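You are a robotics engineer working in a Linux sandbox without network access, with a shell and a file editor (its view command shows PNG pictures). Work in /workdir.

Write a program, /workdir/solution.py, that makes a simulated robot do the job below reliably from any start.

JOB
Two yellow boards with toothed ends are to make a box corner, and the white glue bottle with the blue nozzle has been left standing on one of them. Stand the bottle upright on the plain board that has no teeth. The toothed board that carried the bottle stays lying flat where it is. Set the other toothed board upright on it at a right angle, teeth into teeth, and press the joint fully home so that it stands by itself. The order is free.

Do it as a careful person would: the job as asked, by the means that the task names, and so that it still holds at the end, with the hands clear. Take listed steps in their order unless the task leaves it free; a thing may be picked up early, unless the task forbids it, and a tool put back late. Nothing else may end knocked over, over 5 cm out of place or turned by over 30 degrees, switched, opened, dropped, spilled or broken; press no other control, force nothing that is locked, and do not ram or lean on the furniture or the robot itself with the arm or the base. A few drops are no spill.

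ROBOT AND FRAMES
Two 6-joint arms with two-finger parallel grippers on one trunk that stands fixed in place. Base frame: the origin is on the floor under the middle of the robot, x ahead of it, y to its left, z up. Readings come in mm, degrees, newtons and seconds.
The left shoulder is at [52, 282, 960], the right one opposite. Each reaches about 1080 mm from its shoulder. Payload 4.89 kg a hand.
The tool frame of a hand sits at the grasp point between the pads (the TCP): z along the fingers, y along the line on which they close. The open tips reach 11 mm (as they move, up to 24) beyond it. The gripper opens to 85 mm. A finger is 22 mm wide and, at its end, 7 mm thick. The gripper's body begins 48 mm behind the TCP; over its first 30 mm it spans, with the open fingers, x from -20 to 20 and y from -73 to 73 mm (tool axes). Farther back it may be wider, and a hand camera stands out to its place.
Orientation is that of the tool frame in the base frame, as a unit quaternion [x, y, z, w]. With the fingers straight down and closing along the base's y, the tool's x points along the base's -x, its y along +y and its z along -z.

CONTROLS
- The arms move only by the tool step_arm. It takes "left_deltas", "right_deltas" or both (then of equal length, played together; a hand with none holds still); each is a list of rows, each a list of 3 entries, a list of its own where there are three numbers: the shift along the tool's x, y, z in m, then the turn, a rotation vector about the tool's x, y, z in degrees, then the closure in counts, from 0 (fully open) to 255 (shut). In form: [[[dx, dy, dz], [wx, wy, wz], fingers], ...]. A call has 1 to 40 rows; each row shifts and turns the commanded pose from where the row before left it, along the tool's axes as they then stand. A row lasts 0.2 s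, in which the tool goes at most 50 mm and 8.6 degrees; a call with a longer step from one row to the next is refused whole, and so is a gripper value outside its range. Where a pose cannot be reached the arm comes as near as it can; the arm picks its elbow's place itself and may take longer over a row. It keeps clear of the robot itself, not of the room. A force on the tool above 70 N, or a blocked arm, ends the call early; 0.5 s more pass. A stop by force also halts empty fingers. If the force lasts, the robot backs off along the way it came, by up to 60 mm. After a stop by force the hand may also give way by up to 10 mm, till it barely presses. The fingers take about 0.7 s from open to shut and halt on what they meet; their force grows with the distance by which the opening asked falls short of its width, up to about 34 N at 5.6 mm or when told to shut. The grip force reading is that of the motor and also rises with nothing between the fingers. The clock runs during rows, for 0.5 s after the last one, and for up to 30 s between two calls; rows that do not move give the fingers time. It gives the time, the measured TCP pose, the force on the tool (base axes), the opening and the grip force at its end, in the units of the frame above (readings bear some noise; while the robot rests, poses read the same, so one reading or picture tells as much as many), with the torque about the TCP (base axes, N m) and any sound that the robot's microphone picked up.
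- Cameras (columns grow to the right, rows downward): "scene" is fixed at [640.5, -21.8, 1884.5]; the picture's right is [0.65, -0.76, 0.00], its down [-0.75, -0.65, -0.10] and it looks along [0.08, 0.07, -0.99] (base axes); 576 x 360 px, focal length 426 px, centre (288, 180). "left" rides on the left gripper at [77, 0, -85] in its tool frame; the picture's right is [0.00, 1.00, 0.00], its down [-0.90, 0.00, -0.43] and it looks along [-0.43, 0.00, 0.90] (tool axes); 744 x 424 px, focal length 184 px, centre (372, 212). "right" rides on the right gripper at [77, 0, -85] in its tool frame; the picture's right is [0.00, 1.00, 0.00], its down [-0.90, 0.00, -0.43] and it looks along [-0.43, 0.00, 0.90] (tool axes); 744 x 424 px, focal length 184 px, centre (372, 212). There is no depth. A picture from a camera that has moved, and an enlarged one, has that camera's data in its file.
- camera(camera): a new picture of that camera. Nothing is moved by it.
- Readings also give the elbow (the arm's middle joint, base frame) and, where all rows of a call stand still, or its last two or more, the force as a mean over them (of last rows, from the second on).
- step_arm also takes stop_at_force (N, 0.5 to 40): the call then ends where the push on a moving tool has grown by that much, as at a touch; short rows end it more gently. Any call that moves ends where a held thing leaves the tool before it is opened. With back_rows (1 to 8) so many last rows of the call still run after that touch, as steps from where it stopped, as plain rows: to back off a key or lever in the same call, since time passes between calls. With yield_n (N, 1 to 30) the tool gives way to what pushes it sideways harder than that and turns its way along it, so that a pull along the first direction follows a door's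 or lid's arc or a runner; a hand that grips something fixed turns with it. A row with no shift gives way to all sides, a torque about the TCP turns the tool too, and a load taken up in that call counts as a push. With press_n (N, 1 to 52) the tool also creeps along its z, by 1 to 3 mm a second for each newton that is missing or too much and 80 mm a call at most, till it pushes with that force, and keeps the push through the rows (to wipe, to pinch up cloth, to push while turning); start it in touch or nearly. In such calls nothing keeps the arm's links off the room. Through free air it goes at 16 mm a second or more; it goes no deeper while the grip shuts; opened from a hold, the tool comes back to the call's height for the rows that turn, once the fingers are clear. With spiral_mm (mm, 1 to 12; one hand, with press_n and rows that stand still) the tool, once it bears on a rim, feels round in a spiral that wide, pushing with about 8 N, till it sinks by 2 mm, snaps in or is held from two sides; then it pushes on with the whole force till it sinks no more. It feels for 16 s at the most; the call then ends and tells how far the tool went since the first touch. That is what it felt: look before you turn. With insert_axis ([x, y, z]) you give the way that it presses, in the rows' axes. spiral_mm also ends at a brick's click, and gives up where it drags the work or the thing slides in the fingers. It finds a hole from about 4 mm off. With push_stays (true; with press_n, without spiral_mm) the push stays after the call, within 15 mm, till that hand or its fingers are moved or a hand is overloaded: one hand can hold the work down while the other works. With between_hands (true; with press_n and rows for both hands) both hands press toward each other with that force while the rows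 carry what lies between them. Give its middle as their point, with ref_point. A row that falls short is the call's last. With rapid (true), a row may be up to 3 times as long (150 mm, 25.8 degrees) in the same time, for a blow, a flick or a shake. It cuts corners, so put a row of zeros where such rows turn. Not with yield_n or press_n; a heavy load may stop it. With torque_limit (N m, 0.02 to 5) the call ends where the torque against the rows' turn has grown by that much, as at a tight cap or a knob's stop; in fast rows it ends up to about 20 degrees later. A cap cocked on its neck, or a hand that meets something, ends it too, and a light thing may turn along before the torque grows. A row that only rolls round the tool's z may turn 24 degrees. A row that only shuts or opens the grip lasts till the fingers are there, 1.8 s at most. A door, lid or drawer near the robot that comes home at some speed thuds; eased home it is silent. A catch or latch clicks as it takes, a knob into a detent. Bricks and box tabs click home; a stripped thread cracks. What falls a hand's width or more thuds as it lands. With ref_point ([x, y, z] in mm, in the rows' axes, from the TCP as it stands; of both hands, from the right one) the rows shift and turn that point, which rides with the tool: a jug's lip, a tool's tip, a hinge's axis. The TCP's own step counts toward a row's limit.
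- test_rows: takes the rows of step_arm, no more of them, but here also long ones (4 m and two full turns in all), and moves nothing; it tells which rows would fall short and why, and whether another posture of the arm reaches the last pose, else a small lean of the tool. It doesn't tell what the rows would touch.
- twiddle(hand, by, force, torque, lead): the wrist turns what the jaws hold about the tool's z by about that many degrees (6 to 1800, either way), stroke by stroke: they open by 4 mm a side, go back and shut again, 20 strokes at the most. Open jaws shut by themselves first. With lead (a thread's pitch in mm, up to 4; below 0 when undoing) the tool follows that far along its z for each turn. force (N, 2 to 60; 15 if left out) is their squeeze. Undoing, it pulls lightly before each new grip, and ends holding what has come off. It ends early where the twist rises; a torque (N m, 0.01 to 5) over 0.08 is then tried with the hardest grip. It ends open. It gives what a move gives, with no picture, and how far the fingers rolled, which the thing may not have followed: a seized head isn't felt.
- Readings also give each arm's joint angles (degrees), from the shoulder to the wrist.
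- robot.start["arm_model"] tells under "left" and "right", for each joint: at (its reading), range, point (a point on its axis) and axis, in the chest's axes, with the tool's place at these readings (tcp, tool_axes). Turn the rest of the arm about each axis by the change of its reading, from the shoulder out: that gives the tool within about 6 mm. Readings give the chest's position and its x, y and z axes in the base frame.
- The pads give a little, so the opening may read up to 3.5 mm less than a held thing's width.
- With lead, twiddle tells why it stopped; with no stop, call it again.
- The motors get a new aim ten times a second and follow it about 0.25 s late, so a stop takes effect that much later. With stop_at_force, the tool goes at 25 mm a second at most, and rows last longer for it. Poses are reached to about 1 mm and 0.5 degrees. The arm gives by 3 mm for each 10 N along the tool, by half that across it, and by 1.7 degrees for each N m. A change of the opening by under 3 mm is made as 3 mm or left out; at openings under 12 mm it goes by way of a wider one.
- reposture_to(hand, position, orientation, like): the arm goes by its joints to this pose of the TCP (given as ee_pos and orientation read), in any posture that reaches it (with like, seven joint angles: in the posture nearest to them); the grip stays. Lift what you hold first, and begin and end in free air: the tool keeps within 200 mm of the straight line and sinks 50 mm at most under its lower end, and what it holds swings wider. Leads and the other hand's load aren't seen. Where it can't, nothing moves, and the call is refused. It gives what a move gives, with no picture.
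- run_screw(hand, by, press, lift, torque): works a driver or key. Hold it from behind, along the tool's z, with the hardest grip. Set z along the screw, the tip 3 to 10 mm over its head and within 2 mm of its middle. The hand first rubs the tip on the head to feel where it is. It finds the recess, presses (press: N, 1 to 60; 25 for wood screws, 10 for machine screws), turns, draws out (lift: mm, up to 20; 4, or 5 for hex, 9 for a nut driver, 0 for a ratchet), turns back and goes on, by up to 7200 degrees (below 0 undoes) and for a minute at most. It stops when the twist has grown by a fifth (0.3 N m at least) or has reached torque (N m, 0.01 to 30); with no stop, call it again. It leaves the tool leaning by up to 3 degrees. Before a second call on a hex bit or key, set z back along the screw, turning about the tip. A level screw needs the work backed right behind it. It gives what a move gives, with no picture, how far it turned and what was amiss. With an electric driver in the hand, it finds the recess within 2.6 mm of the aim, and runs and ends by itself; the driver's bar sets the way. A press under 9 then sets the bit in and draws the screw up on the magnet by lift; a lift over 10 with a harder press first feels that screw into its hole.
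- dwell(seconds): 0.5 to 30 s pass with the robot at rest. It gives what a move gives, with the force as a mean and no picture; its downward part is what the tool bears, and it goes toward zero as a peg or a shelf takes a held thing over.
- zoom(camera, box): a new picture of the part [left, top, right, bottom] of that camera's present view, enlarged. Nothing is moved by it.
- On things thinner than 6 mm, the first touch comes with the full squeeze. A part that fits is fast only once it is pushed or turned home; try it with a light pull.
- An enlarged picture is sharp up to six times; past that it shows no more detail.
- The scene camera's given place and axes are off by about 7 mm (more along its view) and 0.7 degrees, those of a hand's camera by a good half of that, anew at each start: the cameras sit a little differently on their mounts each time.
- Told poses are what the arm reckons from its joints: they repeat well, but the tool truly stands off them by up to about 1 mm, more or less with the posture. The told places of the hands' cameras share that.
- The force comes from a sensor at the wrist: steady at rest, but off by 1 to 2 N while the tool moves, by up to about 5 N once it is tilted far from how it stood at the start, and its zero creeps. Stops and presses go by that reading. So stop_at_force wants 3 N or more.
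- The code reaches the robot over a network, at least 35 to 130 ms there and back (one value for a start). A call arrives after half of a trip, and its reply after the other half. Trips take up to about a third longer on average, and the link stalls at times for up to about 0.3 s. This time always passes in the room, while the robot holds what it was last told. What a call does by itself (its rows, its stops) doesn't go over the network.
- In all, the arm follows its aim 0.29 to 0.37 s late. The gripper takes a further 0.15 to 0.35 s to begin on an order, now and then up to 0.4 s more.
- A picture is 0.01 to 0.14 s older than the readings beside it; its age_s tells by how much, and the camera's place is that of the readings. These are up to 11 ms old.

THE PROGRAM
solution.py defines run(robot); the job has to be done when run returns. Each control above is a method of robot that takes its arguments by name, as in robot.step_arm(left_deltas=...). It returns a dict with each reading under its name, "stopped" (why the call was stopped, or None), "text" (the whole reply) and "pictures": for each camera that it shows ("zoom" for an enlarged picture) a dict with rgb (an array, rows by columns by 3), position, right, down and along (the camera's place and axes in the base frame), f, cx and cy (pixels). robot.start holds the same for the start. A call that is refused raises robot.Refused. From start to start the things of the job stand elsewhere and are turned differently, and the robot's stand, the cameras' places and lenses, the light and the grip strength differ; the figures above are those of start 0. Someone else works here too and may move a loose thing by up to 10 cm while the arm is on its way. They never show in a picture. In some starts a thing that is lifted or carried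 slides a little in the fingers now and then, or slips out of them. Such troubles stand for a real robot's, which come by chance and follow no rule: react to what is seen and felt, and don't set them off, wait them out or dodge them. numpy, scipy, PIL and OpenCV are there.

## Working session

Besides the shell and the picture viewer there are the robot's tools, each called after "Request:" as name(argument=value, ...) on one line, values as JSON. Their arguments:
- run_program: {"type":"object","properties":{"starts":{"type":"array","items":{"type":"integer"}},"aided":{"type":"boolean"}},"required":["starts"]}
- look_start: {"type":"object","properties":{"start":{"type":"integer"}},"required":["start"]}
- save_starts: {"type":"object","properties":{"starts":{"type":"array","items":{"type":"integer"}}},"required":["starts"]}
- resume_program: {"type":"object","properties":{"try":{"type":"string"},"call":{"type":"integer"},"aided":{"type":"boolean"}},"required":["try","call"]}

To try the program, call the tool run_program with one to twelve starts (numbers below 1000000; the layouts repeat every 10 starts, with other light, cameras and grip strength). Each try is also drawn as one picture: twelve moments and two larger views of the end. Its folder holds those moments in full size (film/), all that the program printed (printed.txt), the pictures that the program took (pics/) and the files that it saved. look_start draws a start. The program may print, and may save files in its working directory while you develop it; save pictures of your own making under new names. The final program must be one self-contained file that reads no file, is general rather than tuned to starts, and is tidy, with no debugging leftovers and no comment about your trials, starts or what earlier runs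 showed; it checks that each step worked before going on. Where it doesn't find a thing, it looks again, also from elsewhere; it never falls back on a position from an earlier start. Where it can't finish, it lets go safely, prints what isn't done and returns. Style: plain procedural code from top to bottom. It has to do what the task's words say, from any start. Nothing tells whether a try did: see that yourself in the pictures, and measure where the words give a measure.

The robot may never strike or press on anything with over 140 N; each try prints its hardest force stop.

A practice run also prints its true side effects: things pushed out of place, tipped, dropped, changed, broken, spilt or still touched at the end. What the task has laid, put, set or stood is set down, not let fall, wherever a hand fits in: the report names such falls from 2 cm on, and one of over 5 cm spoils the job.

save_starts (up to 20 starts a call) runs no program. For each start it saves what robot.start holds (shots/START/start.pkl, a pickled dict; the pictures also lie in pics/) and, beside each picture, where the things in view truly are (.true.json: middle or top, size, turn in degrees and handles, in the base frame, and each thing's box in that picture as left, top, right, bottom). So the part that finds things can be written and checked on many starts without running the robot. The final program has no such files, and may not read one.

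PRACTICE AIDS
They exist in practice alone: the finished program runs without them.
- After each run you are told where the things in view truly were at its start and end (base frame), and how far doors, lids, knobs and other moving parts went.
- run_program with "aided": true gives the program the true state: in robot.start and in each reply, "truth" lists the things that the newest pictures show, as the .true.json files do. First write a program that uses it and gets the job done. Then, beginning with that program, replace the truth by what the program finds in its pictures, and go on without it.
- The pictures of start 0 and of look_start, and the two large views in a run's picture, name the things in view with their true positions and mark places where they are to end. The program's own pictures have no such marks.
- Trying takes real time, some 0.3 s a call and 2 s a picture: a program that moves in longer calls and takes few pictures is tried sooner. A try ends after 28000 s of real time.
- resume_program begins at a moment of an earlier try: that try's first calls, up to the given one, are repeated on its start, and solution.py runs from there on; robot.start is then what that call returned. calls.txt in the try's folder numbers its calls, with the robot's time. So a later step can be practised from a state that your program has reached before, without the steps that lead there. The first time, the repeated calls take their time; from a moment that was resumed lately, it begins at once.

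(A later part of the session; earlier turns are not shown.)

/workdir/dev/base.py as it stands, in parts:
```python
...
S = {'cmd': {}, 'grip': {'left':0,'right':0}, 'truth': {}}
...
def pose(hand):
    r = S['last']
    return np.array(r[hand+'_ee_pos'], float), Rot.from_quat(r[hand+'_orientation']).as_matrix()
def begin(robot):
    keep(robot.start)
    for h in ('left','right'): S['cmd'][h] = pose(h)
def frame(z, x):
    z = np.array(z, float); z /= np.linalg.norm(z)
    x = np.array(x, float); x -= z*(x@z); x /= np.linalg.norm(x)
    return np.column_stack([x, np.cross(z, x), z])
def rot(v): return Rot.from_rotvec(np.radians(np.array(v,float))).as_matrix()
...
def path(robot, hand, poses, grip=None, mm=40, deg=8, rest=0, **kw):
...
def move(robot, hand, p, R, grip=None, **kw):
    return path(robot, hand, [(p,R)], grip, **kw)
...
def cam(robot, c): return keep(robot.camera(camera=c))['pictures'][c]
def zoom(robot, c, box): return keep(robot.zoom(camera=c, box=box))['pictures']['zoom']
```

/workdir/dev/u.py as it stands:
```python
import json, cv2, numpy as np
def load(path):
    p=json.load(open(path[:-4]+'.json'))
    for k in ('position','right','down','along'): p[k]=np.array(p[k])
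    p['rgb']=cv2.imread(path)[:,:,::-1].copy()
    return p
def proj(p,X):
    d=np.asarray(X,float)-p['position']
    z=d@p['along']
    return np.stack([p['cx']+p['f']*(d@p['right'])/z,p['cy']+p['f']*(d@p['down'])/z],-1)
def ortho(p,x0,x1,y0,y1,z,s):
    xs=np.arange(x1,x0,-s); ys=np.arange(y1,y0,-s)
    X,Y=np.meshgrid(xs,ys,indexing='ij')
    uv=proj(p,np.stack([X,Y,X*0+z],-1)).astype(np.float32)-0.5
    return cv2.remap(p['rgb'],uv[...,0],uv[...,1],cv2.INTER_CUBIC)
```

View /workdir/m.png

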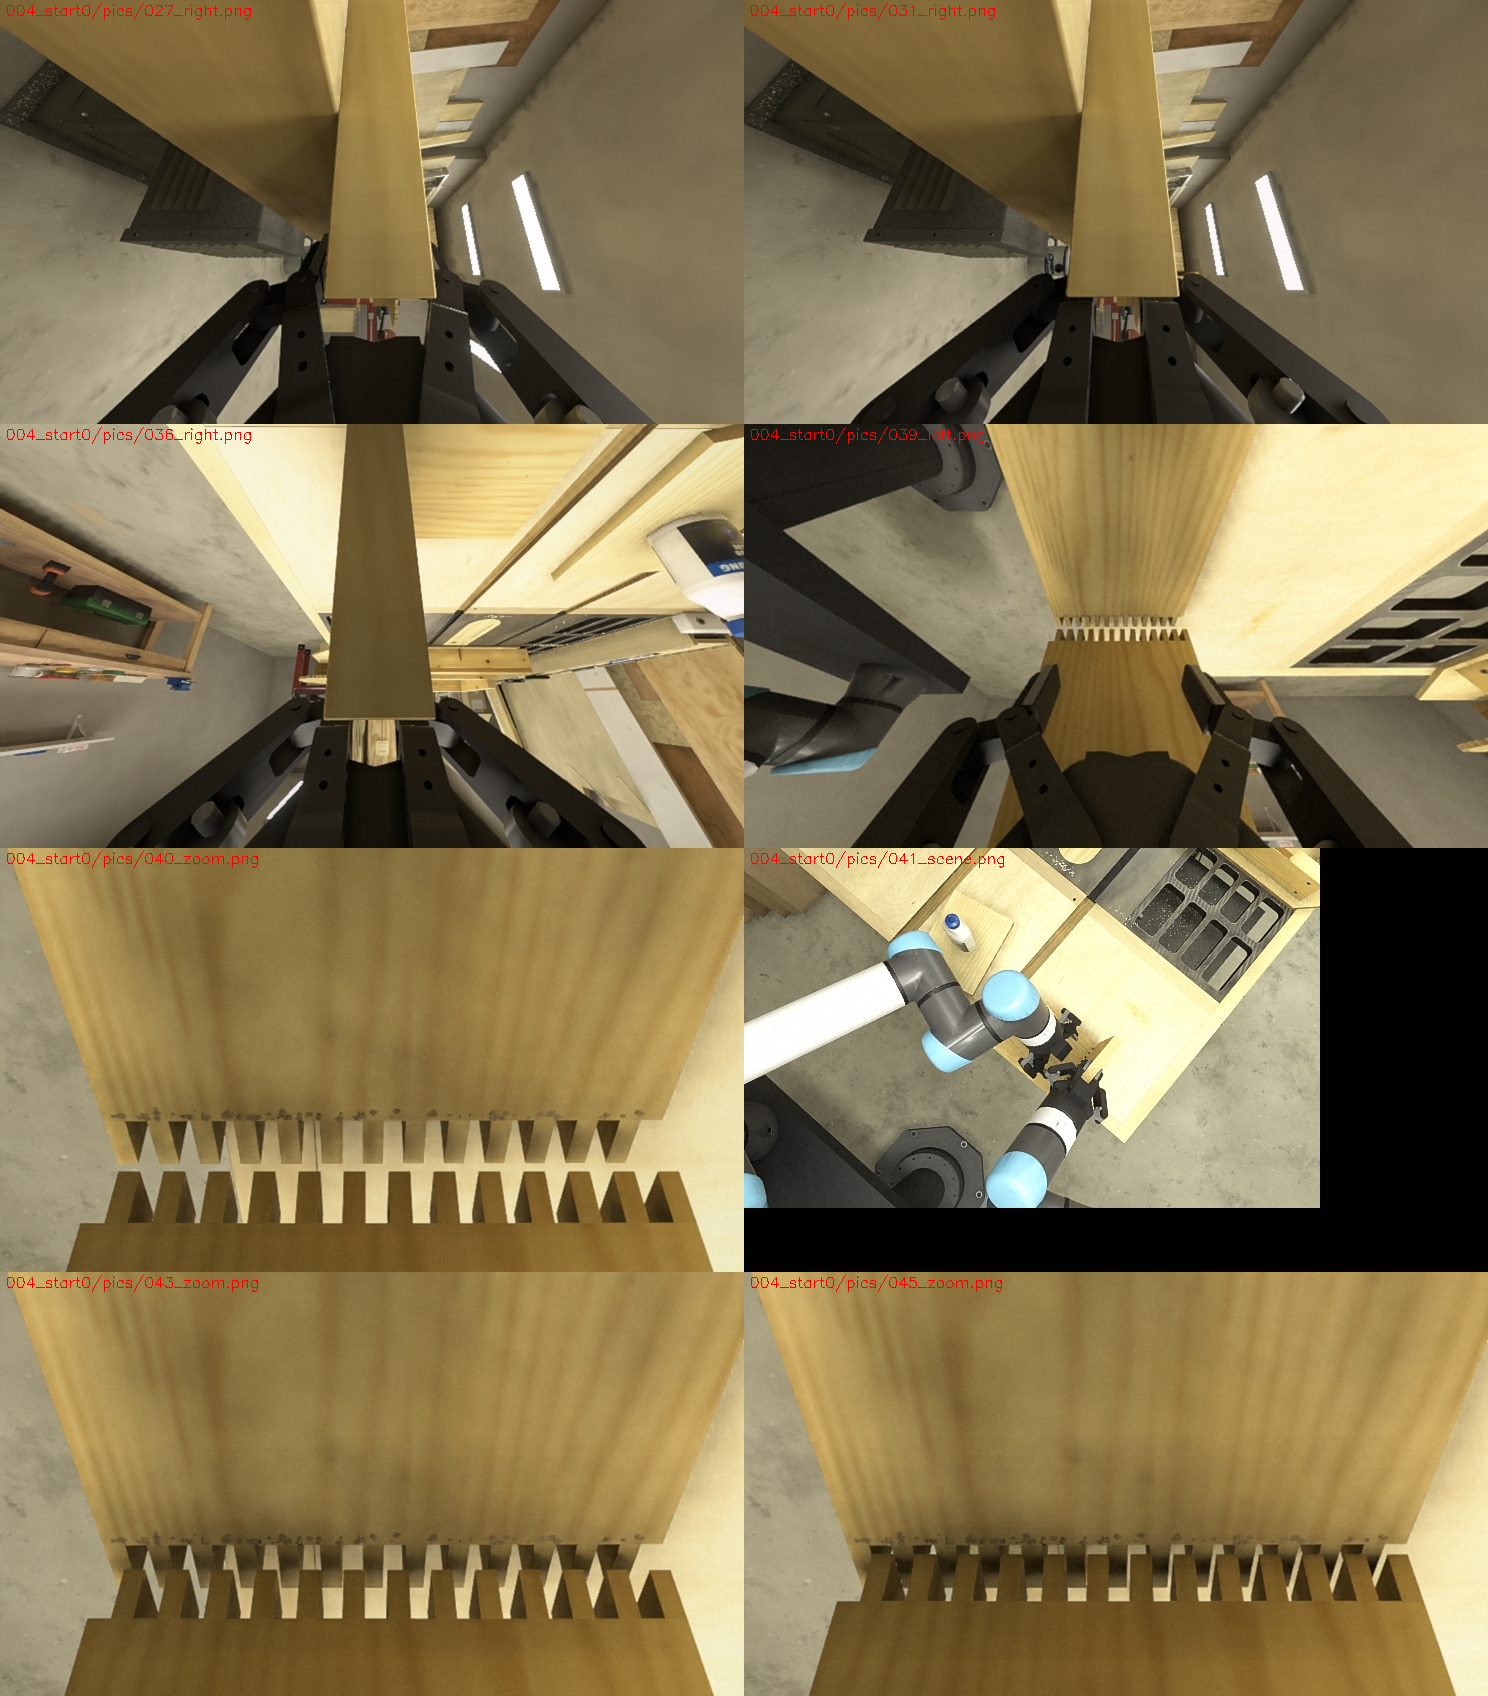

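```bash
cd /workdir; cat > dev/fit.py <<'EOF'
from scipy.spatial import cKDTree
WIDTH, LENGTH, THICK, PITCH, TEETH = 165.1, 205.0, 19.05, 12.7, 13
DEPTH, PLAY = 19.05, 0.06

def prism(outline, boxes):
    pts = np.array(outline, float); nxt = np.roll(pts, -1, axis=0)
    up = np.full((len(pts), 1), THICK/2)
    a = np.vstack([np.c_[pts, up], np.c_[pts, -up], np.c_[pts, up]])
    b = np.vstack([np.c_[nxt, up], np.c_[nxt, -up], np.c_[pts, -up]])
    boxes = np.array(boxes, float)
    lo = np.c_[boxes[:, 0], boxes[:, 2], np.full(len(boxes), -THICK/2)]
    hi = np.c_[boxes[:, 1], boxes[:, 3], np.full(len(boxes), THICK/2)]
    return {'a': a, 'b': b, 'lo': lo, 'hi': hi}

def toothed_shape():
    back, root, tip = DEPTH/2-LENGTH, -DEPTH/2, DEPTH/2
    outline = [(-WIDTH/2, root), (-WIDTH/2, back), (WIDTH/2, back), (WIDTH/2, root)]
    boxes = [(-WIDTH/2, WIDTH/2, back, root)]
    for k in range(TEETH):
        x1 = WIDTH/2-k*PITCH-PLAY; x0 = x1-PITCH/2+2*PLAY
        outline += [(x1, root), (x1, tip), (x0, tip), (x0, root)]
        boxes.append((x0, x1, root-1, tip))
    del outline[3]
    return prism(outline, boxes)
TOOTHED = toothed_shape()
PLAIN = prism([(-WIDTH/2,-LENGTH/2),(WIDTH/2,-LENGTH/2),(WIDTH/2,LENGTH/2),(-WIDTH/2,LENGTH/2)], [(-WIDTH/2,WIDTH/2,-LENGTH/2,LENGTH/2)])

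def project(pic, X):
    d = np.asarray(X, float)-pic['position']
    z = np.maximum(d@pic['along'], 1e-3)
    return np.stack([pic['cx']+pic['f']*(d@pic['right'])/z, pic['cy']+pic['f']*(d@pic['down'])/z], -1)

def sample(img, uv):
    m = (uv.reshape(-1, 2)-0.5).astype(np.float32)
    n = len(m); w = 1024
    m = np.vstack([m, np.zeros((-n % w, 2), np.float32)]).reshape(-1, w, 2)
    out = cv2.remap(img, m, None, cv2.INTER_LINEAR, borderMode=cv2.BORDER_REPLICATE)
    return out.reshape(-1, *img.shape[2:])[:n].reshape(*uv.shape[:-1], *img.shape[2:])

def hidden(eye, X, shape, p, R, shrink=0.03):
    o = (eye-p)@R; d = (X-eye)@R
    d = np.where(np.abs(d) < 1e-9, 1e-9, d)
    t0 = (shape['lo']+shrink-o)/d[:, None]; t1 = (shape['hi']-shrink-o)/d[:, None]
    near = np.minimum(t0, t1).max(2); far = np.maximum(t0, t1).min(2)
    return ((near < far) & (near < 1) & (far > 0)).any(1)

def edge_points(shape, step):
    P, D, E = [], [], []
    for i, (a, b) in enumerate(zip(shape['a'], shape['b'])):
        L = np.linalg.norm(b-a); n = max(1, int(L/step))
        s = (np.arange(n)+0.5)/n
        s = 0.5+(s-0.5)*(1-2.0/L)
        P.append(a+s[:, None]*(b-a)); D.append(np.tile((b-a)/L, (n, 1))); E.append(np.full(n, i))
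    return np.vstack(P), np.vstack(D), np.concatenate(E)

def visible_edges(pic, shape, p, R, step, others=(), apart=0.0):
    things = [(shape, p, R)]+list(others)
    h, w = pic['rgb'].shape[:2]
    parts = []
    for k, (sh, q, Q) in enumerate(things):
        P, D, E = edge_points(sh, step)
        X = P@Q.T+q
        uv = project(pic, X)
        ok = (uv > 4).all(1) & (uv[:, 0] < w-4) & (uv[:, 1] < h-4) & ((X-pic['position'])@pic['along'] > 15)
        for th in things:
            ok[ok] = ~hidden(pic['position'], X[ok], *th)
        t = project(pic, X[ok]+0.1*D[ok]@Q.T)-uv[ok]
        parts.append((P[ok], D[ok], E[ok]+1000*k, uv[ok], t*10))
        if not apart: break
    P, D, E, uv, t = parts[0]
    if apart and len(P):
        E2, uv2, t2 = (np.concatenate([x[i] for x in parts]) for i in (2, 3, 4))
        l2 = np.linalg.norm(t2, axis=1)+1e-9
        d = uv[:, None]-uv2[None]
        along = np.abs((d*t2).sum(2))/l2; across = np.abs(d[..., 0]*t2[:, 1]-d[..., 1]*t2[:, 0])/l2
        parallel = np.abs(t@t2.T)/(l2*l2[:len(P), None]) > 0.8
        crowded = ((along < l2*step*0.8) & (across < apart) & parallel & (E[:, None] != E2[None])).any(1)
        P, D, E = P[~crowded], D[~crowded], E[~crowded]
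    return P, D, E

def smooth(pic):
    if 'smooth' not in pic:
        pic['smooth'] = cv2.GaussianBlur(pic['rgb'].astype(np.float32), (0, 0), 0.8)
    return pic['smooth']

def edge_offsets(pic, X, D, reach):
    uv = project(pic, X)
    t = project(pic, X+0.1*D)-uv
    t /= np.linalg.norm(t, axis=1, keepdims=True)+1e-12
    n = np.c_[-t[:, 1], t[:, 0]]
    s = np.arange(-reach-1.5, reach+1.51, 0.5)
    grid = uv[:, None, None]+s[None, :, None, None]*n[:, None, None]+np.array([-1.5, 0, 1.5])[None, None, :, None]*t[:, None, None]
    prof = sample(smooth(pic), grid).mean(2)
    g = np.linalg.norm(prof[:, 4:]-prof[:, :-4], axis=2)
    s = s[2:-2]
    peak = (g[:, 1:-1] >= g[:, :-2]) & (g[:, 1:-1] > g[:, 2:])
    merit = peak*np.sqrt(g[:, 1:-1])*np.exp(-0.5*(s[1:-1]/(0.7*reach))**2)
    k = merit.argmax(1)+1; i = np.arange(len(k))
    a, b, c = g[i, k-1], g[i, k], g[i, k+1]
    off = s[k]+0.25*(a-c)/np.minimum(a-2*b+c, -1e-6)
    strength = np.where(merit.max(1) > 0, b, 0)
    strength[prof.max(2).min(1) < 30] *= 0.5
    return uv, n, np.clip(off, -reach, reach), strength

def refine(pics, shape, p, R, sigma, reaches, step=3.0, others=()):
    p0, R0 = p, R
    scale = np.r_[sigma[:3], np.radians(sigma[3:])]
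    for reach in reaches:
        obs = []
        for pic in pics:
            P, D, E = visible_edges(pic, shape, p, R, step, others, apart=3.0)
            if len(P) < 5: continue
            px = pic['f']/np.linalg.norm(p-pic['position'])
            r = max(1.5, reach*px)
            uv, n, off, g = edge_offsets(pic, P@R.T+p, D@R.T, r)
            obs.append((pic, P, n, uv+off[:, None]*n, np.clip((g-4)/16, 0, 1), r))
        if not obs: return p, R, {'share': 0.0}
        for it in range(5):
            H = np.diag(1/scale**2)
            b = -np.r_[p-p0, Rot.from_matrix(R@R0.T).as_rotvec()]/scale**2
            res = []
            for pic, P, n, q, wt, r in obs:
                X = P@R.T+p; uv = project(pic, X)
                e = ((q-uv)*n).sum(1)
                z = (X-pic['position'])@pic['along']
                grad = (pic['f']*(n[:, :1]*pic['right']+n[:, 1:]*pic['down'])-((uv-[pic['cx'], pic['cy']])*n).sum(1)[:, None]*pic['along'])/z[:, None]
                Jm = np.c_[grad, np.cross(X-p, grad)]
                c = max(0.5, r*0.6*0.75**it)
                w = wt/(1+(e/c)**2)**2/4.0
                H += Jm.T@(Jm*w[:, None]); b += Jm.T@(w*e)
                res.append((e, wt))
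            d = np.linalg.solve(H, b)
            p = p+d[:3]; R = Rot.from_rotvec(d[3:]).as_matrix()@R
    e = np.concatenate([x[0] for x in res]); wt = np.concatenate([x[1] for x in res])
    good = (np.abs(e) < 0.8) & (wt > 0.15)
    sd = np.sqrt(np.diag(np.linalg.inv(H))); sd[3:] = np.degrees(sd[3:])
    return p, R, {'share': good.mean(), 'n': len(e), 'rms': np.sqrt((e[good]**2).mean()) if good.any() else 9, 'sd': sd}

def gradients(pic, blur):
    key = ('grad', blur)
    if key not in pic:
        img = np.log(smooth(pic)+20)
        gx = cv2.Sobel(img, cv2.CV_32F, 1, 0)/8; gy = cv2.Sobel(img, cv2.CV_32F, 0, 1)/8
        T = np.dstack([(gx*gx).sum(2), (gx*gy).sum(2), (gy*gy).sum(2)])
        m = T[..., 0]+T[..., 2]
        T = np.dstack([T[..., 0]-T[..., 2], 2*T[..., 1]])/(m+0.02**2)[..., None]
        pic[key] = cv2.GaussianBlur(T, (0, 0), blur)
    return pic[key]

def slide(pics, shape, p, R, shifts, turns=((0, 0, 0),), blur=1.0, step=6.0, others=()):
    best = (-9, p, R)
    seen = [visible_edges(pic, shape, p, R, step, others) for pic in pics]
    total = sum(len(s[0]) for s in seen)
    for w in turns:
        Q = rot(w)@R
        score = np.zeros(len(shifts))
        for pic, (P, D, E) in zip(pics, seen):
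            if not len(P): continue
            X = P@Q.T+p
            t = project(pic, X+0.1*D@Q.T)-project(pic, X)
            a = 2*np.arctan2(t[:, 0], -t[:, 1])
            g = sample(gradients(pic, blur), project(pic, X[None]+shifts[:, None]))
            score += (g[..., 0]*np.cos(a)+g[..., 1]*np.sin(a)).sum(1)/max(total, 1)
        k = score.argmax()
        if score[k] > best[0]: best = (score[k], p+shifts[k], Q)
    return best

def grid(axes, spans, step):
    g = np.meshgrid(*[np.arange(-s, s+1e-6, step) for s in spans], indexing='ij')
    return np.stack([x.ravel() for x in g], 1)@np.array(axes, float)
EOF
cat >> dev/u.py <<'EOF'
def lib(*names):
    g={}
    for n in names: exec(compile(open(f'/workdir/dev/{n}.py').read(),n,'exec'),g)
    return g
def draw(g,pic,things,scale=2,step=2):
    im=cv2.resize(pic['rgb'],None,fx=scale,fy=scale,interpolation=cv2.INTER_CUBIC)
    for k,(sh,p,R) in enumerate(things):
        P,D,E=g['visible_edges'](pic,sh,p,R,step,[t for i,t in enumerate(things) if i!=k])
        for u in proj(pic,P@R.T+p): cv2.circle(im,(int((u[0]*scale-.5)*16),int((u[1]*scale-.5)*16)),12,[(255,0,0),(0,0,255),(0,160,0)][k%3],-1,cv2.LINE_AA,4)
    return im[:,:,::-1]
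EOF
cat > dev/t1.py <<'EOF'
import sys,time; sys.path.insert(0,'dev')
from u import *
g=lib('base','fit'); globals().update(g)
np.set_printoptions(precision=3)
P='runs/004_start0/pics/'
wide=load(P+'039_left.png'); z=[load(P+f'{k}_zoom.png') for k in ('040','043','045')]
pf=np.array([697,-103,879.5]); Rf=rot([0,0,180]); Ru=np.column_stack([-Rf[:,0],[0,0,-1],-Rf[:,1]]); pu=np.array([697,-103,909+9.5])
t=time.time()
s,pf,Rf=slide([wide,z[0]],TOOTHED,pf,Rf,grid(np.eye(3)[:2],[10,10],1),[(0,0,a) for a in (-1,0,1)],others=[(TOOTHED,pu,Ru)]); print(s,pf)
s,pu,Ru=slide([wide,z[0]],TOOTHED,pu,Ru,grid(np.eye(3)[[0,2]],[10,10],1),[(0,a,0) for a in (-1,0,1)]); print(s,pu,time.time()-t)
ims=[]
for k in range(3):
    pics=[z[k]]+([wide] if k==0 else [])
    if k: pu=pu-[0,0,[0,10,7][k]]
    pu,Ru,i=refine(pics,TOOTHED,pu,Ru,[5,5,5,1,1,1],[2.5,1.5,1,.5,.3],others=[(TOOTHED,pf,Rf)]); print(pu,np.degrees(Rot.from_matrix(Ru@frame([0,1,0],[1,0,0]).T).as_rotvec()),i)
    pf,Rf,i=refine(pics,TOOTHED,pf,Rf,[5,5,5,1,1,1],[2.5,1.5,1,.5,.3],others=[(TOOTHED,pu,Ru)]); print(pf,np.degrees(Rot.from_matrix(Rf@rot([0,0,180])).as_rotvec()),i)
    print('rel',(pu-pf)@Rf,time.time()-t)
    ims.append(draw(g,z[k],[(TOOTHED,pf,Rf),(TOOTHED,pu,Ru)])[450:])
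cv2.imwrite('m.png',np.vstack(ims))
EOF
python3 dev/t1.py
```

```text
0.34667975319167477 [ 702.  -100.   879.5]
0.37197385076267864 [ 701.  -103.   915.5] 0.11762499809265137
[ 701.241 -109.482  910.907] [-0.064 -0.097 -0.363] {'share': np.float64(0.7933194154488518), 'n': 479, 'rms': np.float64(0.3341814608684813), 'sd': array([0.061, 0.178, 0.195, 0.323, 0.145, 0.204])}
[ 700.917 -103.906  876.372] [ 0.352 -0.947 -0.692] {'share': np.float64(0.48975409836065575), 'n': 488, 'rms': np.float64(0.3434458583148236), 'sd': array([0.138, 0.45 , 0.434, 0.372, 0.35 , 0.184])}
rel [-0.961  5.357 34.557] 0.530437707901001
[ 701.095 -108.989  900.902] [-0.228 -0.178 -0.432] {'share': np.float64(0.8565737051792829), 'n': 251, 'rms': np.float64(0.35511945830943487), 'sd': array([0.066, 0.192, 0.237, 0.591, 0.224, 0.243])}
[ 700.19  -107.296  873.309] [ 0.117  0.225 -0.509] {'share': np.float64(0.9178082191780822), 'n': 219, 'rms': np.float64(0.329599379528695), 'sd': array([0.07 , 0.266, 0.226, 0.32 , 0.248, 0.169])}
rel [-0.812  1.629 27.6  ] 0.7213091850280762
[ 700.932 -109.644  894.296] [-0.063 -0.047 -0.489] {'share': np.float64(0.8620689655172413), 'n': 232, 'rms': np.float64(0.27555418456806924), 'sd': array([0.066, 0.198, 0.242, 0.556, 0.221, 0.247])}
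[ 700.173 -107.536  873.357] [ 0.121  0.274 -0.538] {'share': np.float64(0.9205298013245033), 'n': 151, 'rms': np.float64(0.283572560414673), 'sd': array([0.088, 0.275, 0.264, 0.346, 0.257, 0.177])}
rel [-0.678  2.057 20.947] 0.8821444511413574
```

View /workdir/m.png

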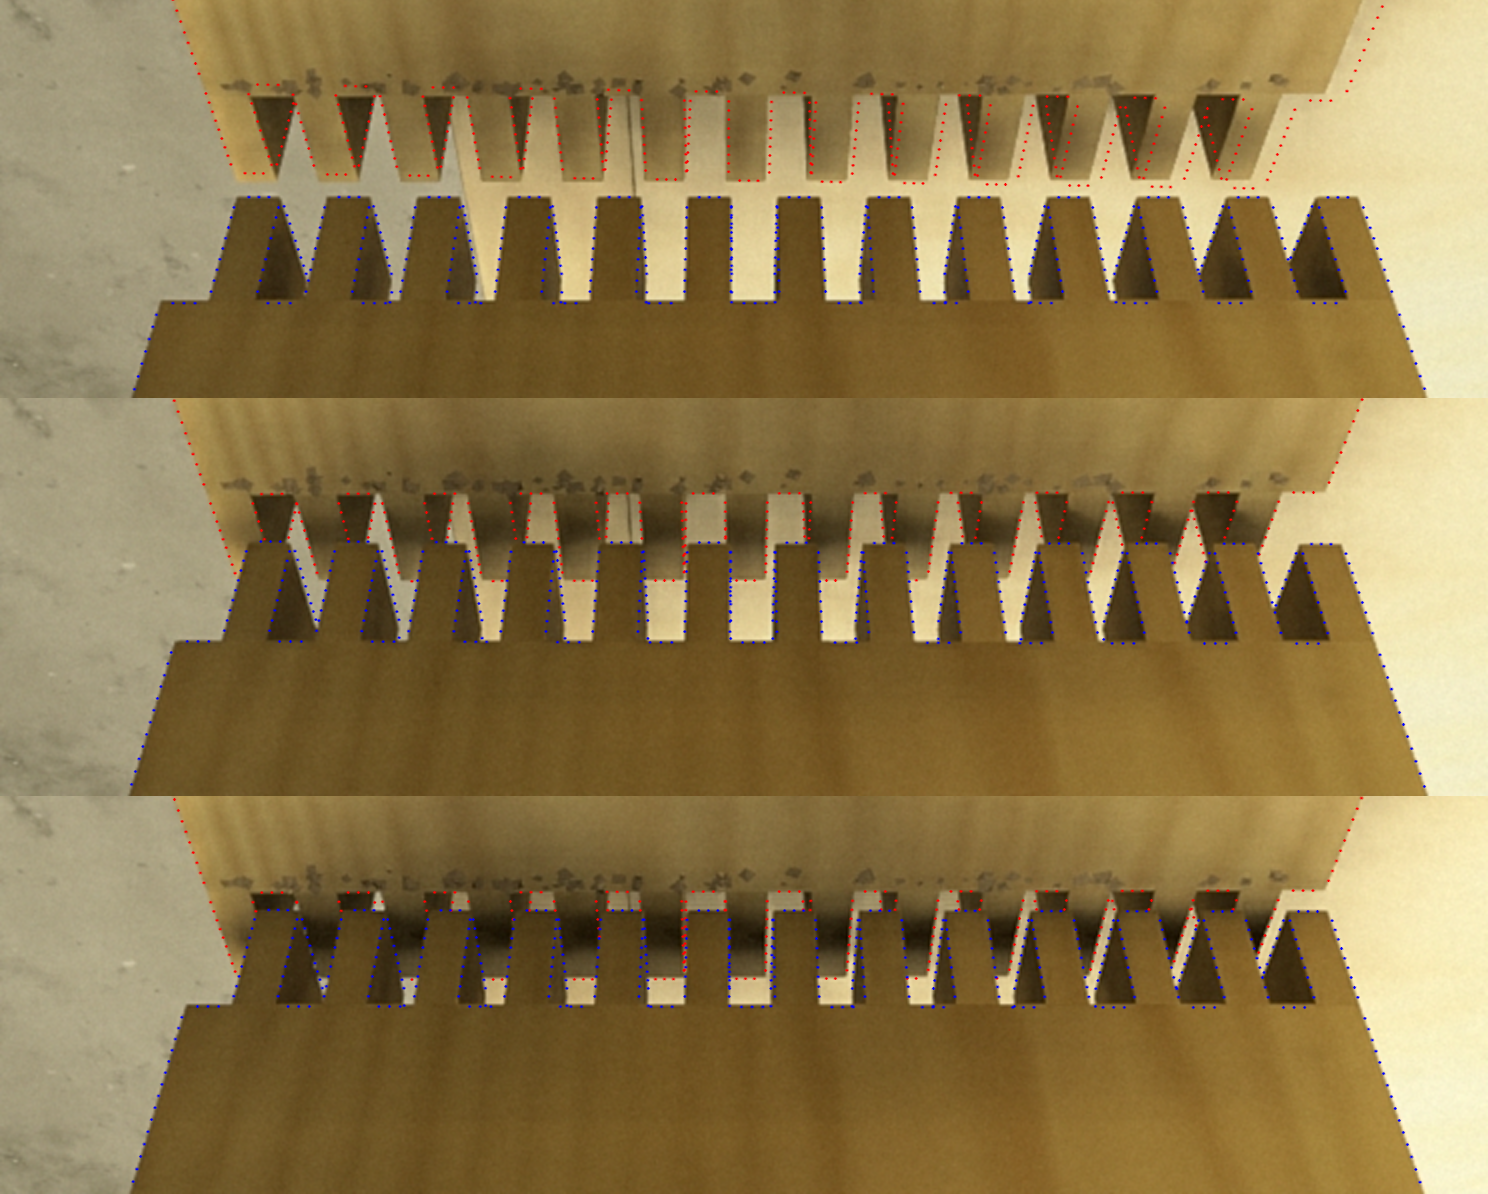

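```bash
cd /workdir; tail -9 runs/004_start0/calls.txt; cat > dev/servo.py <<'EOF'
def mate(pf, Rf):
    up = Rf[:,2]*np.sign(Rf[2,2])
    return np.column_stack([-Rf[:,0], -up, np.cross(Rf[:,0], up)])
def first_look(robot, pf, Rf, pu, Ru):
    wide = cam(robot,'left'); z = zoom(robot,'left',[286,130,458,228])
    G = grid(np.eye(3),[9,9,9],1.5)
    s,pf,Rf=slide([wide,z],TOOTHED,pf,Rf,G,[(0,0,a) for a in (-1,0,1)],others=[(TOOTHED,pu,Ru)],blur=1.5)
    s,pu,Ru=slide([wide,z],TOOTHED,pu,Ru,G,[(0,a,0) for a in (-1,0,1)],blur=1.5)
    pu,Ru,i=refine([wide,z],TOOTHED,pu,Ru,[5,5,5,1,1,1],[1.5,1,.5,.3],others=[(TOOTHED,pf,Rf)]); print(i)
    pf,Rf,i=refine([wide,z],TOOTHED,pf,Rf,[5,5,5,1,1,1],[1.5,1,.5,.3],others=[(TOOTHED,pu,Ru)]); print(i)
    return pf,Rf,pu,Ru
def look(robot,pf,Rf,pu,Ru):
    z = zoom(robot,'left',[286,130,458,228])
    pu,Ru,i=refine([z],TOOTHED,pu,Ru,[2,2,2,.3,.5,.5],[1.5,1,.5,.3],others=[(TOOTHED,pf,Rf)])
    pf,Rf,j=refine([z],TOOTHED,pf,Rf,[.3,.1,.1,.05,.05,.1],[1,.5,.3],others=[(TOOTHED,pu,Ru)])
    print('   look rel', (pu-pf)@Rf, 'ang', np.degrees(Rot.from_matrix(Ru@mate(pf,Rf).T).as_rotvec()), 'pu', pu, 'pf', pf, round(i['share'],2), round(j['share'],2))
    return pf,Rf,pu,Ru
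def shift(robot, d, w, pu, Ru, **kw):
    p0,R0 = pose('right'); c,C = S['cmd']['right']; Q = rot(w)
    r = move(robot,'right', c+d+(Q-np.eye(3))@(c-pu), Q@C, **kw)
    p1,R1 = pose('right')
    return p1+R1@R0.T@(pu-p0), R1@R0.T@Ru, r
EOF
cat dev/base.py dev/fit.py dev/servo.py > solution.py; cat >> solution.py <<'EOF'
def run(robot):
    begin(robot); S['grip']['right']=255
    pf=np.array([697,-103,879.5]); Rf=rot([0,0,180]); Ru=mate(pf,Rf); pu=np.array([697,-103,909+9.5])
    pf,Rf,pu,Ru = first_look(robot,pf,Rf,pu,Ru)
    pf,Rf,pu,Ru = look(robot,pf,Rf,pu,Ru)
    for d in [(0,0,0),(0,0,0),(.2,0,0),(.2,0,0),(.2,0,0),(.2,0,0),(-.2,0,0),(-.2,0,0),(-.2,0,0),(-.2,0,0),(-.2,0,0),(-.2,0,0),(0,.3,0),(0,.3,0),(0,.3,0),(0,-.3,0),(0,-.3,0),(0,-.3,0),(0,0,-2),(0,0,-2),(0,0,-2),(0,0,-2),(0,0,2),(0,0,2)]:
        pu,Ru,r = shift(robot,np.array(d),(0,0,0),pu,Ru,rest=2)
        pf,Rf,pu,Ru = look(robot,pf,Rf,pu,Ru)
EOF
```

```text
30 48.3 s camera
31 52.9 s step_arm
32 53.0 s camera
33 53.1 s zoom
34 53.2 s camera
35 55.0 s step_arm
36 55.1 s zoom
37 56.9 s step_arm
38 57.0 s zoom
```

Request:
resume_program(try="004_start0", call=31)

```text
start 0: the program ran to its end; ended at 92 s after 51 calls; force stops 0; side effects: pine end is still touched; picture: runs/005_start0/film.png
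truly, at the start (base frame, mm): glue bottle middle [710.0, 30.0, 976.0], turned -90.0 degrees; uncut blank middle [760.0, 303.0, 879.0], turned 12.0 degrees; yellow pine side board middle [697.0, -10.0, 879.0], turned -90.0 degrees
truly, at the end (base frame, mm): glue bottle middle [760.0, 303.0, 976.0], turned -90.0 degrees; uncut blank middle [760.0, 303.0, 879.0], turned 12.0 degrees; yellow pine side board middle [697.0, -10.0, 879.0], turned -90.0 degrees; yellow pine end board middle [697.0, -104.0, 1005.0], turned -90.0 degrees
el [-1.    1.82 37.21] ang [-0.06 -0.26 -0.03] pu [ 701.38 -108.63  910.71] pf [ 700.24 -106.86  873.49] 0.85 0.9
move right [ 696.5 -103.  1100.1] -> [ 697.1 -102.9 1100. ] ang [0. 0. 0.] F [1.5, -0.3, -1.7] T [0.02, 0.39, 0.03] w 18.8 34.2 t 79.1  []
   look rel [-1.    1.79 37.24] ang [-0.05 -0.25 -0.04] pu [ 701.39 -108.6   910.73] pf [ 700.24 -106.86  873.5 ] 0.85 0.9
move right [ 696.5 -103.3 1100.1] -> [ 697.1 -102.9 1100. ] ang [0. 0. 0.] F [1.1, -0.3, -1.5] T [0.01, 0.37, 0.02] w 18.8 34.1 t 80.7  []
   look rel [-1.    1.78 37.24] ang [-0.05 -0.25 -0.05] pu [ 701.39 -108.59  910.74] pf [ 700.24 -106.87  873.5 ] 0.85 0.9
move right [ 696.5 -103.6 1100.1] -> [ 696.7 -103.5 1100. ] ang [0. 0. 0.] F [1.0, 0.1, -1.8] T [-0.03, 0.33, -0.02] w 18.8 33.5 t 82.3  []
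   look rel [-0.62  2.47 37.21] ang [-0.05 -0.32 -0.06] pu [ 700.99 -109.28  910.7 ] pf [ 700.24 -106.86  873.5 ] 0.87 0.91
move right [ 696.5 -103.6 1098.1] -> [ 696.9 -103.4 1098.9] ang [-0.   0.1 -0. ] F [1.4, -0.1, -1.9] T [-0.01, 0.36, 0.01] w 18.8 33.4 t 83.9  []
   look rel [-0.96  2.49 36.15] ang [-0.05 -0.28 -0.04] pu [ 701.32 -109.3   909.64] pf [ 700.23 -106.86  873.49] 0.84 0.91
move right [ 696.5 -103.6 1096.1] -> [ 696.8 -103.4 1096.4] ang [-0.   0.1 -0. ] F [1.4, 0.2, -2.3] T [-0.04, 0.33, -0.02] w 18.8 33.3 t 85.5  []
   look rel [-0.68  2.38 33.58] ang [-0.04 -0.29 -0.03] pu [ 701.04 -109.18  907.05] pf [ 700.24 -106.85  873.47] 0.86 0.9
move right [ 696.5 -103.6 1094.1] -> [ 697.1 -103.4 1094.4] ang [0. 0. 0.] F [1.4, 0.1, -2.6] T [-0.03, 0.29, -0.02] w 18.8 33.3 t 87.1  []
   look rel [-1.12  2.45 31.65] ang [-0.03 -0.34  0.  ] pu [ 701.46 -109.25  905.12] pf [ 700.23 -106.85  873.47] 0.84 0.86
move right [ 696.5 -103.6 1092.1] -> [ 696.7 -103.5 1092.4] ang [0. 0. 0.] F [1.7, 0.8, -2.6] T [-0.1, 0.32, -0.09] w 18.8 33.2 t 88.7  []
   look rel [-0.86  2.41 29.35] ang [-0.03 -0.38 -0.01] pu [ 701.18 -109.21  902.82] pf [ 700.22 -106.84  873.47] 0.86 0.85
move right [ 696.5 -103.6 1094.1] -> [ 697.1 -103.6 1094.1] ang [0. 0. 0.] F [0.7, 0.4, -2.2] T [-0.07, 0.27, -0.05] w 18.8 34.2 t 90.3  []
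   look rel [-1.2   2.46 31.44] ang [-0.03 -0.37 -0.01] pu [ 701.54 -109.26  904.9 ] pf [ 700.23 -106.84  873.47] 0.83 0.86
move right [ 696.5 -103.6 1096.1] -> [ 696.8 -103.5 1096.1] ang [-0.   0.1 -0. ] F [0.9, 0.0, -2.6] T [-0.03, 0.25, 0.0] w 18.8 33.8 t 91.9  []
   look rel [-0.52  2.43 33.44] ang [-0.02 -0.34 -0.05] pu [ 700.88 -109.22  906.9 ] pf [ 700.23 -106.84  873.47] 0.85 0.89
```

```bash
cd /workdir; python3 - <<'EOF'
L=open('runs/005_start0/printed.txt').read().split('\n')
for i,l in enumerate(L):
    if l.startswith('move'): print(l[11:62], L[i+1][8:70])
    elif l.startswith('{'): print(l)
EOF
```

```text
{'share': np.float64(0.7911392405063291), 'n': 474, 'rms': np.float64(0.3255810251292112), 'sd': array([0.06, 0.18, 0.2 , 0.32, 0.15, 0.2 ])}
{'share': np.float64(0.9318181818181818), 'n': 484, 'rms': np.float64(0.25347579724348085), 'sd': array([0.05, 0.24, 0.17, 0.19, 0.18, 0.1 ])}
[ 696.9 -103.6 1100.1] -> [ 696.9 -103.5 1100.1] an rel [-0.9   2.63 37.3 ] ang [-0.07 -0.28  0.03] pu [ 701.24 -1
[ 696.9 -103.6 1100.1] -> [ 696.9 -103.5 1100.1] an rel [-0.9   2.61 37.28] ang [-0.07 -0.28  0.03] pu [ 701.25 -1
[ 697.1 -103.6 1100.1] -> [ 696.9 -103.5 1100.1] an rel [-0.89  2.58 37.29] ang [-0.07 -0.28  0.04] pu [ 701.23 -1
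[ 697.3 -103.6 1100.1] -> [ 696.9 -103.5 1100.1] an rel [-0.9   2.59 37.29] ang [-0.07 -0.28  0.03] pu [ 701.25 -1
[ 697.5 -103.6 1100.1] -> [ 696.9 -103.5 1100.1] an rel [-0.9   2.59 37.28] ang [-0.07 -0.27  0.02] pu [ 701.25 -1
[ 697.7 -103.6 1100.1] -> [ 697.3 -103.5 1100.1] an rel [-1.27  2.62 37.23] ang [-0.07 -0.28  0.02] pu [ 701.64 -1
[ 697.5 -103.6 1100.1] -> [ 697.2 -103.5 1100.1] an rel [-1.26  2.62 37.24] ang [-0.07 -0.27  0.02] pu [ 701.63 -1
[ 697.3 -103.6 1100.1] -> [ 697.2 -103.5 1100.1] an rel [-1.27  2.6  37.24] ang [-0.07 -0.29  0.01] pu [ 701.63 -1
[ 697.1 -103.6 1100.1] -> [ 697.2 -103.5 1100.1] an rel [-1.27  2.61 37.23] ang [-0.07 -0.29  0.  ] pu [ 701.61 -1
[ 696.9 -103.6 1100.1] -> [ 697.2 -103.5 1100.1] an rel [-1.27  2.59 37.23] ang [-0.07 -0.29  0.01] pu [ 701.63 -1
[ 696.7 -103.6 1100.1] -> [ 697.2 -103.5 1100.1] an rel [-1.28  2.57 37.26] ang [-0.07 -0.27 -0.01] pu [ 701.65 -1
[ 696.5 -103.6 1100.1] -> [ 697.2 -103.5 1100.1] an rel [-1.28  2.57 37.23] ang [-0.07 -0.28 -0.01] pu [ 701.63 -1
[ 696.5 -103.3 1100.1] -> [ 697.1 -102.9 1100. ] an rel [-0.98  1.82 37.19] ang [-0.07 -0.26 -0.02] pu [ 701.35 -1
[ 696.5 -103.  1100.1] -> [ 697.1 -102.9 1100. ] an rel [-1.    1.84 37.2 ] ang [-0.06 -0.26 -0.03] pu [ 701.37 -1
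[ 696.5 -102.7 1100.1] -> [ 697.1 -102.9 1100. ] an rel [-1.    1.82 37.21] ang [-0.06 -0.26 -0.03] pu [ 701.38 -1
[ 696.5 -103.  1100.1] -> [ 697.1 -102.9 1100. ] an rel [-1.    1.79 37.24] ang [-0.05 -0.25 -0.04] pu [ 701.39 -1
[ 696.5 -103.3 1100.1] -> [ 697.1 -102.9 1100. ] an rel [-1.    1.78 37.24] ang [-0.05 -0.25 -0.05] pu [ 701.39 -1
[ 696.5 -103.6 1100.1] -> [ 696.7 -103.5 1100. ] an rel [-0.62  2.47 37.21] ang [-0.05 -0.32 -0.06] pu [ 700.99 -1
[ 696.5 -103.6 1098.1] -> [ 696.9 -103.4 1098.9] an rel [-0.96  2.49 36.15] ang [-0.05 -0.28 -0.04] pu [ 701.32 -1
[ 696.5 -103.6 1096.1] -> [ 696.8 -103.4 1096.4] an rel [-0.68  2.38 33.58] ang [-0.04 -0.29 -0.03] pu [ 701.04 -1
[ 696.5 -103.6 1094.1] -> [ 697.1 -103.4 1094.4] an rel [-1.12  2.45 31.65] ang [-0.03 -0.34  0.  ] pu [ 701.46 -1
[ 696.5 -103.6 1092.1] -> [ 696.7 -103.5 1092.4] an rel [-0.86  2.41 29.35] ang [-0.03 -0.38 -0.01] pu [ 701.18 -1
[ 696.5 -103.6 1094.1] -> [ 697.1 -103.6 1094.1] an rel [-1.2   2.46 31.44] ang [-0.03 -0.37 -0.01] pu [ 701.54 -1
[ 696.5 -103.6 1096.1] -> [ 696.8 -103.5 1096.1] an rel [-0.52  2.43 33.44] ang [-0.02 -0.34 -0.05] pu [ 700.88 -1
```

```bash
cd /workdir; cat dev/base.py dev/fit.py dev/servo.py > solution.py; cat >> solution.py <<'EOF'
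def run(robot):
    begin(robot); S['grip']['right']=255
    pf=np.array([697,-103,879.5]); Rf=rot([0,0,180]); Ru=mate(pf,Rf); pu=np.array([697,-103,909+9.5])
    pf,Rf,pu,Ru = first_look(robot,pf,Rf,pu,Ru)
    pf,Rf,pu,Ru = look(robot,pf,Rf,pu,Ru)
    for off in (1.5,1.0,0.6,0.3,0.0):
        print('OFFSET',off)
        w = np.degrees(Rot.from_matrix(mate(pf,Rf)@Ru.T).as_rotvec())
        pu,Ru,r = shift(robot,pf+Rf@[off,1.0,19+4]-pu,w,pu,Ru,rest=2,mm=5)
        pf,Rf,pu,Ru = look(robot,pf,Rf,pu,Ru)
        pu,Ru,r = shift(robot,Rf@[0,0,-9],(0,0,0),pu,Ru,mm=1,stop_at_force=5)
        pf,Rf,pu,Ru = look(robot,pf,Rf,pu,Ru)
        if ((pu-pf)@Rf)[2] < 17.5: break
        pu,Ru,r = shift(robot,Rf@[0,0,8],(0,0,0),pu,Ru,mm=4,rest=2)
        pf,Rf,pu,Ru = look(robot,pf,Rf,pu,Ru)
    for k in range(12):
        pu,Ru,r = shift(robot,Rf@[0,0,-2.5],(0,0,0),pu,Ru,mm=1,rest=3)
        pf,Rf,pu,Ru = look(robot,pf,Rf,pu,Ru)
        if r['right_ft_force'][2] > 45: break
EOF
cat > dev/show.py <<'EOF'
import sys,re,glob
d=sorted(glob.glob('/workdir/runs/'+sys.argv[1]+'*'))[0]
for l in open(d+'/printed.txt'):
    l=l.rstrip().replace('np.float64','').replace(' []','')
    l=re.sub(r'\s+',' ',l)
    if not l.startswith('{'): print(l[:int(sys.argv[2]) if len(sys.argv)>2 else 200])
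EOF
```

```text
(no output)
```

Request:
resume_program(try="004_start0", call=31)

```text
start 0: the program ran to its end; ended at 111 s after 57 calls; force stops 0; side effects: pine end is still touched; picture: runs/006_start0/film.png
truly, at the start (base frame, mm): glue bottle middle [710.0, 30.0, 976.0], turned -90.0 degrees; uncut blank middle [760.0, 303.0, 879.0], turned 12.0 degrees; yellow pine side board middle [697.0, -10.0, 879.0], turned -90.0 degrees
truly, at the end (base frame, mm): glue bottle middle [760.0, 303.0, 976.0], turned -90.0 degrees; uncut blank middle [760.0, 303.0, 879.0], turned 12.0 degrees; yellow pine side board middle [698.0, -9.0, 879.0], turned -90.0 degrees; yellow pine end board middle [697.0, -103.0, 974.0], turned -90.0 degrees
 20.67] ang [ 0.12 -0.32 -0.08] pu [ 701.41 -107.76  894.11] pf [ 700.18 -106.91  873.44] 0.87 0.82
move right [ 696.5 -102.4 1080.3] -> [ 696.7 -102.5 1079.6] ang [0.2 0.4 0.1] F [0.8, -0.5, -2.2] T [0.01, 0.26, 0.06] w 18.8 34.2 t 93.2  []
   look rel [-0.14  0.49 16.5 ] ang [ 0.35  0.04 -0.08] pu [ 700.19 -107.39  889.95] pf [ 699.99 -106.91  873.44] 0.94 0.73
move right [ 696.5 -102.4 1077.8] -> [ 696.9 -102.4 1077.7] ang [ 0.3  0.4 -0. ] F [0.2, -0.1, -1.8] T [-0.05, 0.27, 0.0] w 18.8 34.3 t 95.4  []
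   look rel [-0.35  0.42 14.31] ang [ 0.39  0.06 -0.18] pu [ 700.78 -107.34  887.75] pf [ 700.38 -106.93  873.44] 0.9 0.84
move right [ 696.5 -102.4 1075.3] -> [ 696.8 -102.3 1075.1] ang [0.4 0.3 0. ] F [0.8, 0.1, -1.9] T [-0.07, 0.3, -0.01] w 18.8 33.2 t 97.5  []
   look rel [-0.11  0.35 11.74] ang [ 0.49  0.03 -0.12] pu [ 700.53 -107.28  885.2 ] pf [ 700.38 -106.95  873.46] 0.91 0.86
move right [ 696.5 -102.4 1072.8] -> [ 696.8 -102.6 1072.4] ang [0.4 0.3 0. ] F [0.8, 0.5, -2.2] T [-0.1, 0.28, -0.04] w 18.8 33.9 t 99.7  []
   look rel [-0.24  0.3   9.25] ang [ 0.48  0.01 -0.19] pu [ 700.6  -107.26  882.72] pf [ 700.33 -106.96  873.47] 0.87 0.92
move right [ 696.5 -102.4 1070.3] -> [ 697.  -102.2 1070.2] ang [0.4 0.3 0. ] F [0.5, -0.1, -2.0] T [-0.07, 0.24, -0.01] w 18.8 33.9 t 101.9  []
   look rel [-0.35  0.1   6.7 ] ang [ 0.46  0.01 -0.21] pu [ 700.81 -107.05  880.15] pf [ 700.43 -106.95  873.46] 0.92 0.95
move right [ 696.4 -102.4 1067.8] -> [ 696.6 -102.5 1067.2] ang [0.4 0.3 0. ] F [0.9, 0.1, -2.1] T [-0.05, 0.3, -0.01] w 18.8 33.7 t 104.0  []
   look rel [0.15 0.1  3.77] ang [ 0.44  0.01 -0.17] pu [ 700.24 -107.04  877.22] pf [ 700.37 -106.95  873.45] 0.97 0.97
move right [ 696.4 -102.4 1065.3] -> [ 696.8 -102.3 1065.3] ang [0.4 0.3 0. ] F [1.3, 0.6, -2.1] T [-0.09, 0.34, -0.07] w 18.8 33.5 t 106.2  []
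   look rel [-0.22  0.13  1.87] ang [ 0.41  0.01 -0.17] pu [ 700.62 -107.07  875.31] pf [ 700.39 -106.94  873.44] 0.98 1.0
move right [ 696.4 -102.4 1062.8] -> [ 696.2 -102.4 1064.5] ang [0.4 0.1 0. ] F [1.9, 0.3, 4.2] T [-0.09, 0.28, -0.03] w 18.8 33.9 t 108.3  []
   look rel [-0.18  0.12  1.46] ang [ 0.37 -0.17 -0.15] pu [ 700.6  -107.04  874.89] pf [ 700.42 -106.93  873.43] 0.97 1.0
move right [ 696.4 -102.4 1060.3] -> [ 695.7 -102.4 1064.4] ang [0.4 0.  0. ] F [1.6, 0.2, 10.1] T [-0.11, 0.31, -0.03] w 18.8 33.6 t 110.4  []
   look rel [-0.08  0.17  1.34] ang [ 0.34 -0.33 -0.15] pu [ 700.47 -107.07  874.75] pf [ 700.38 -106.91  873.41] 0.93 0.97
```

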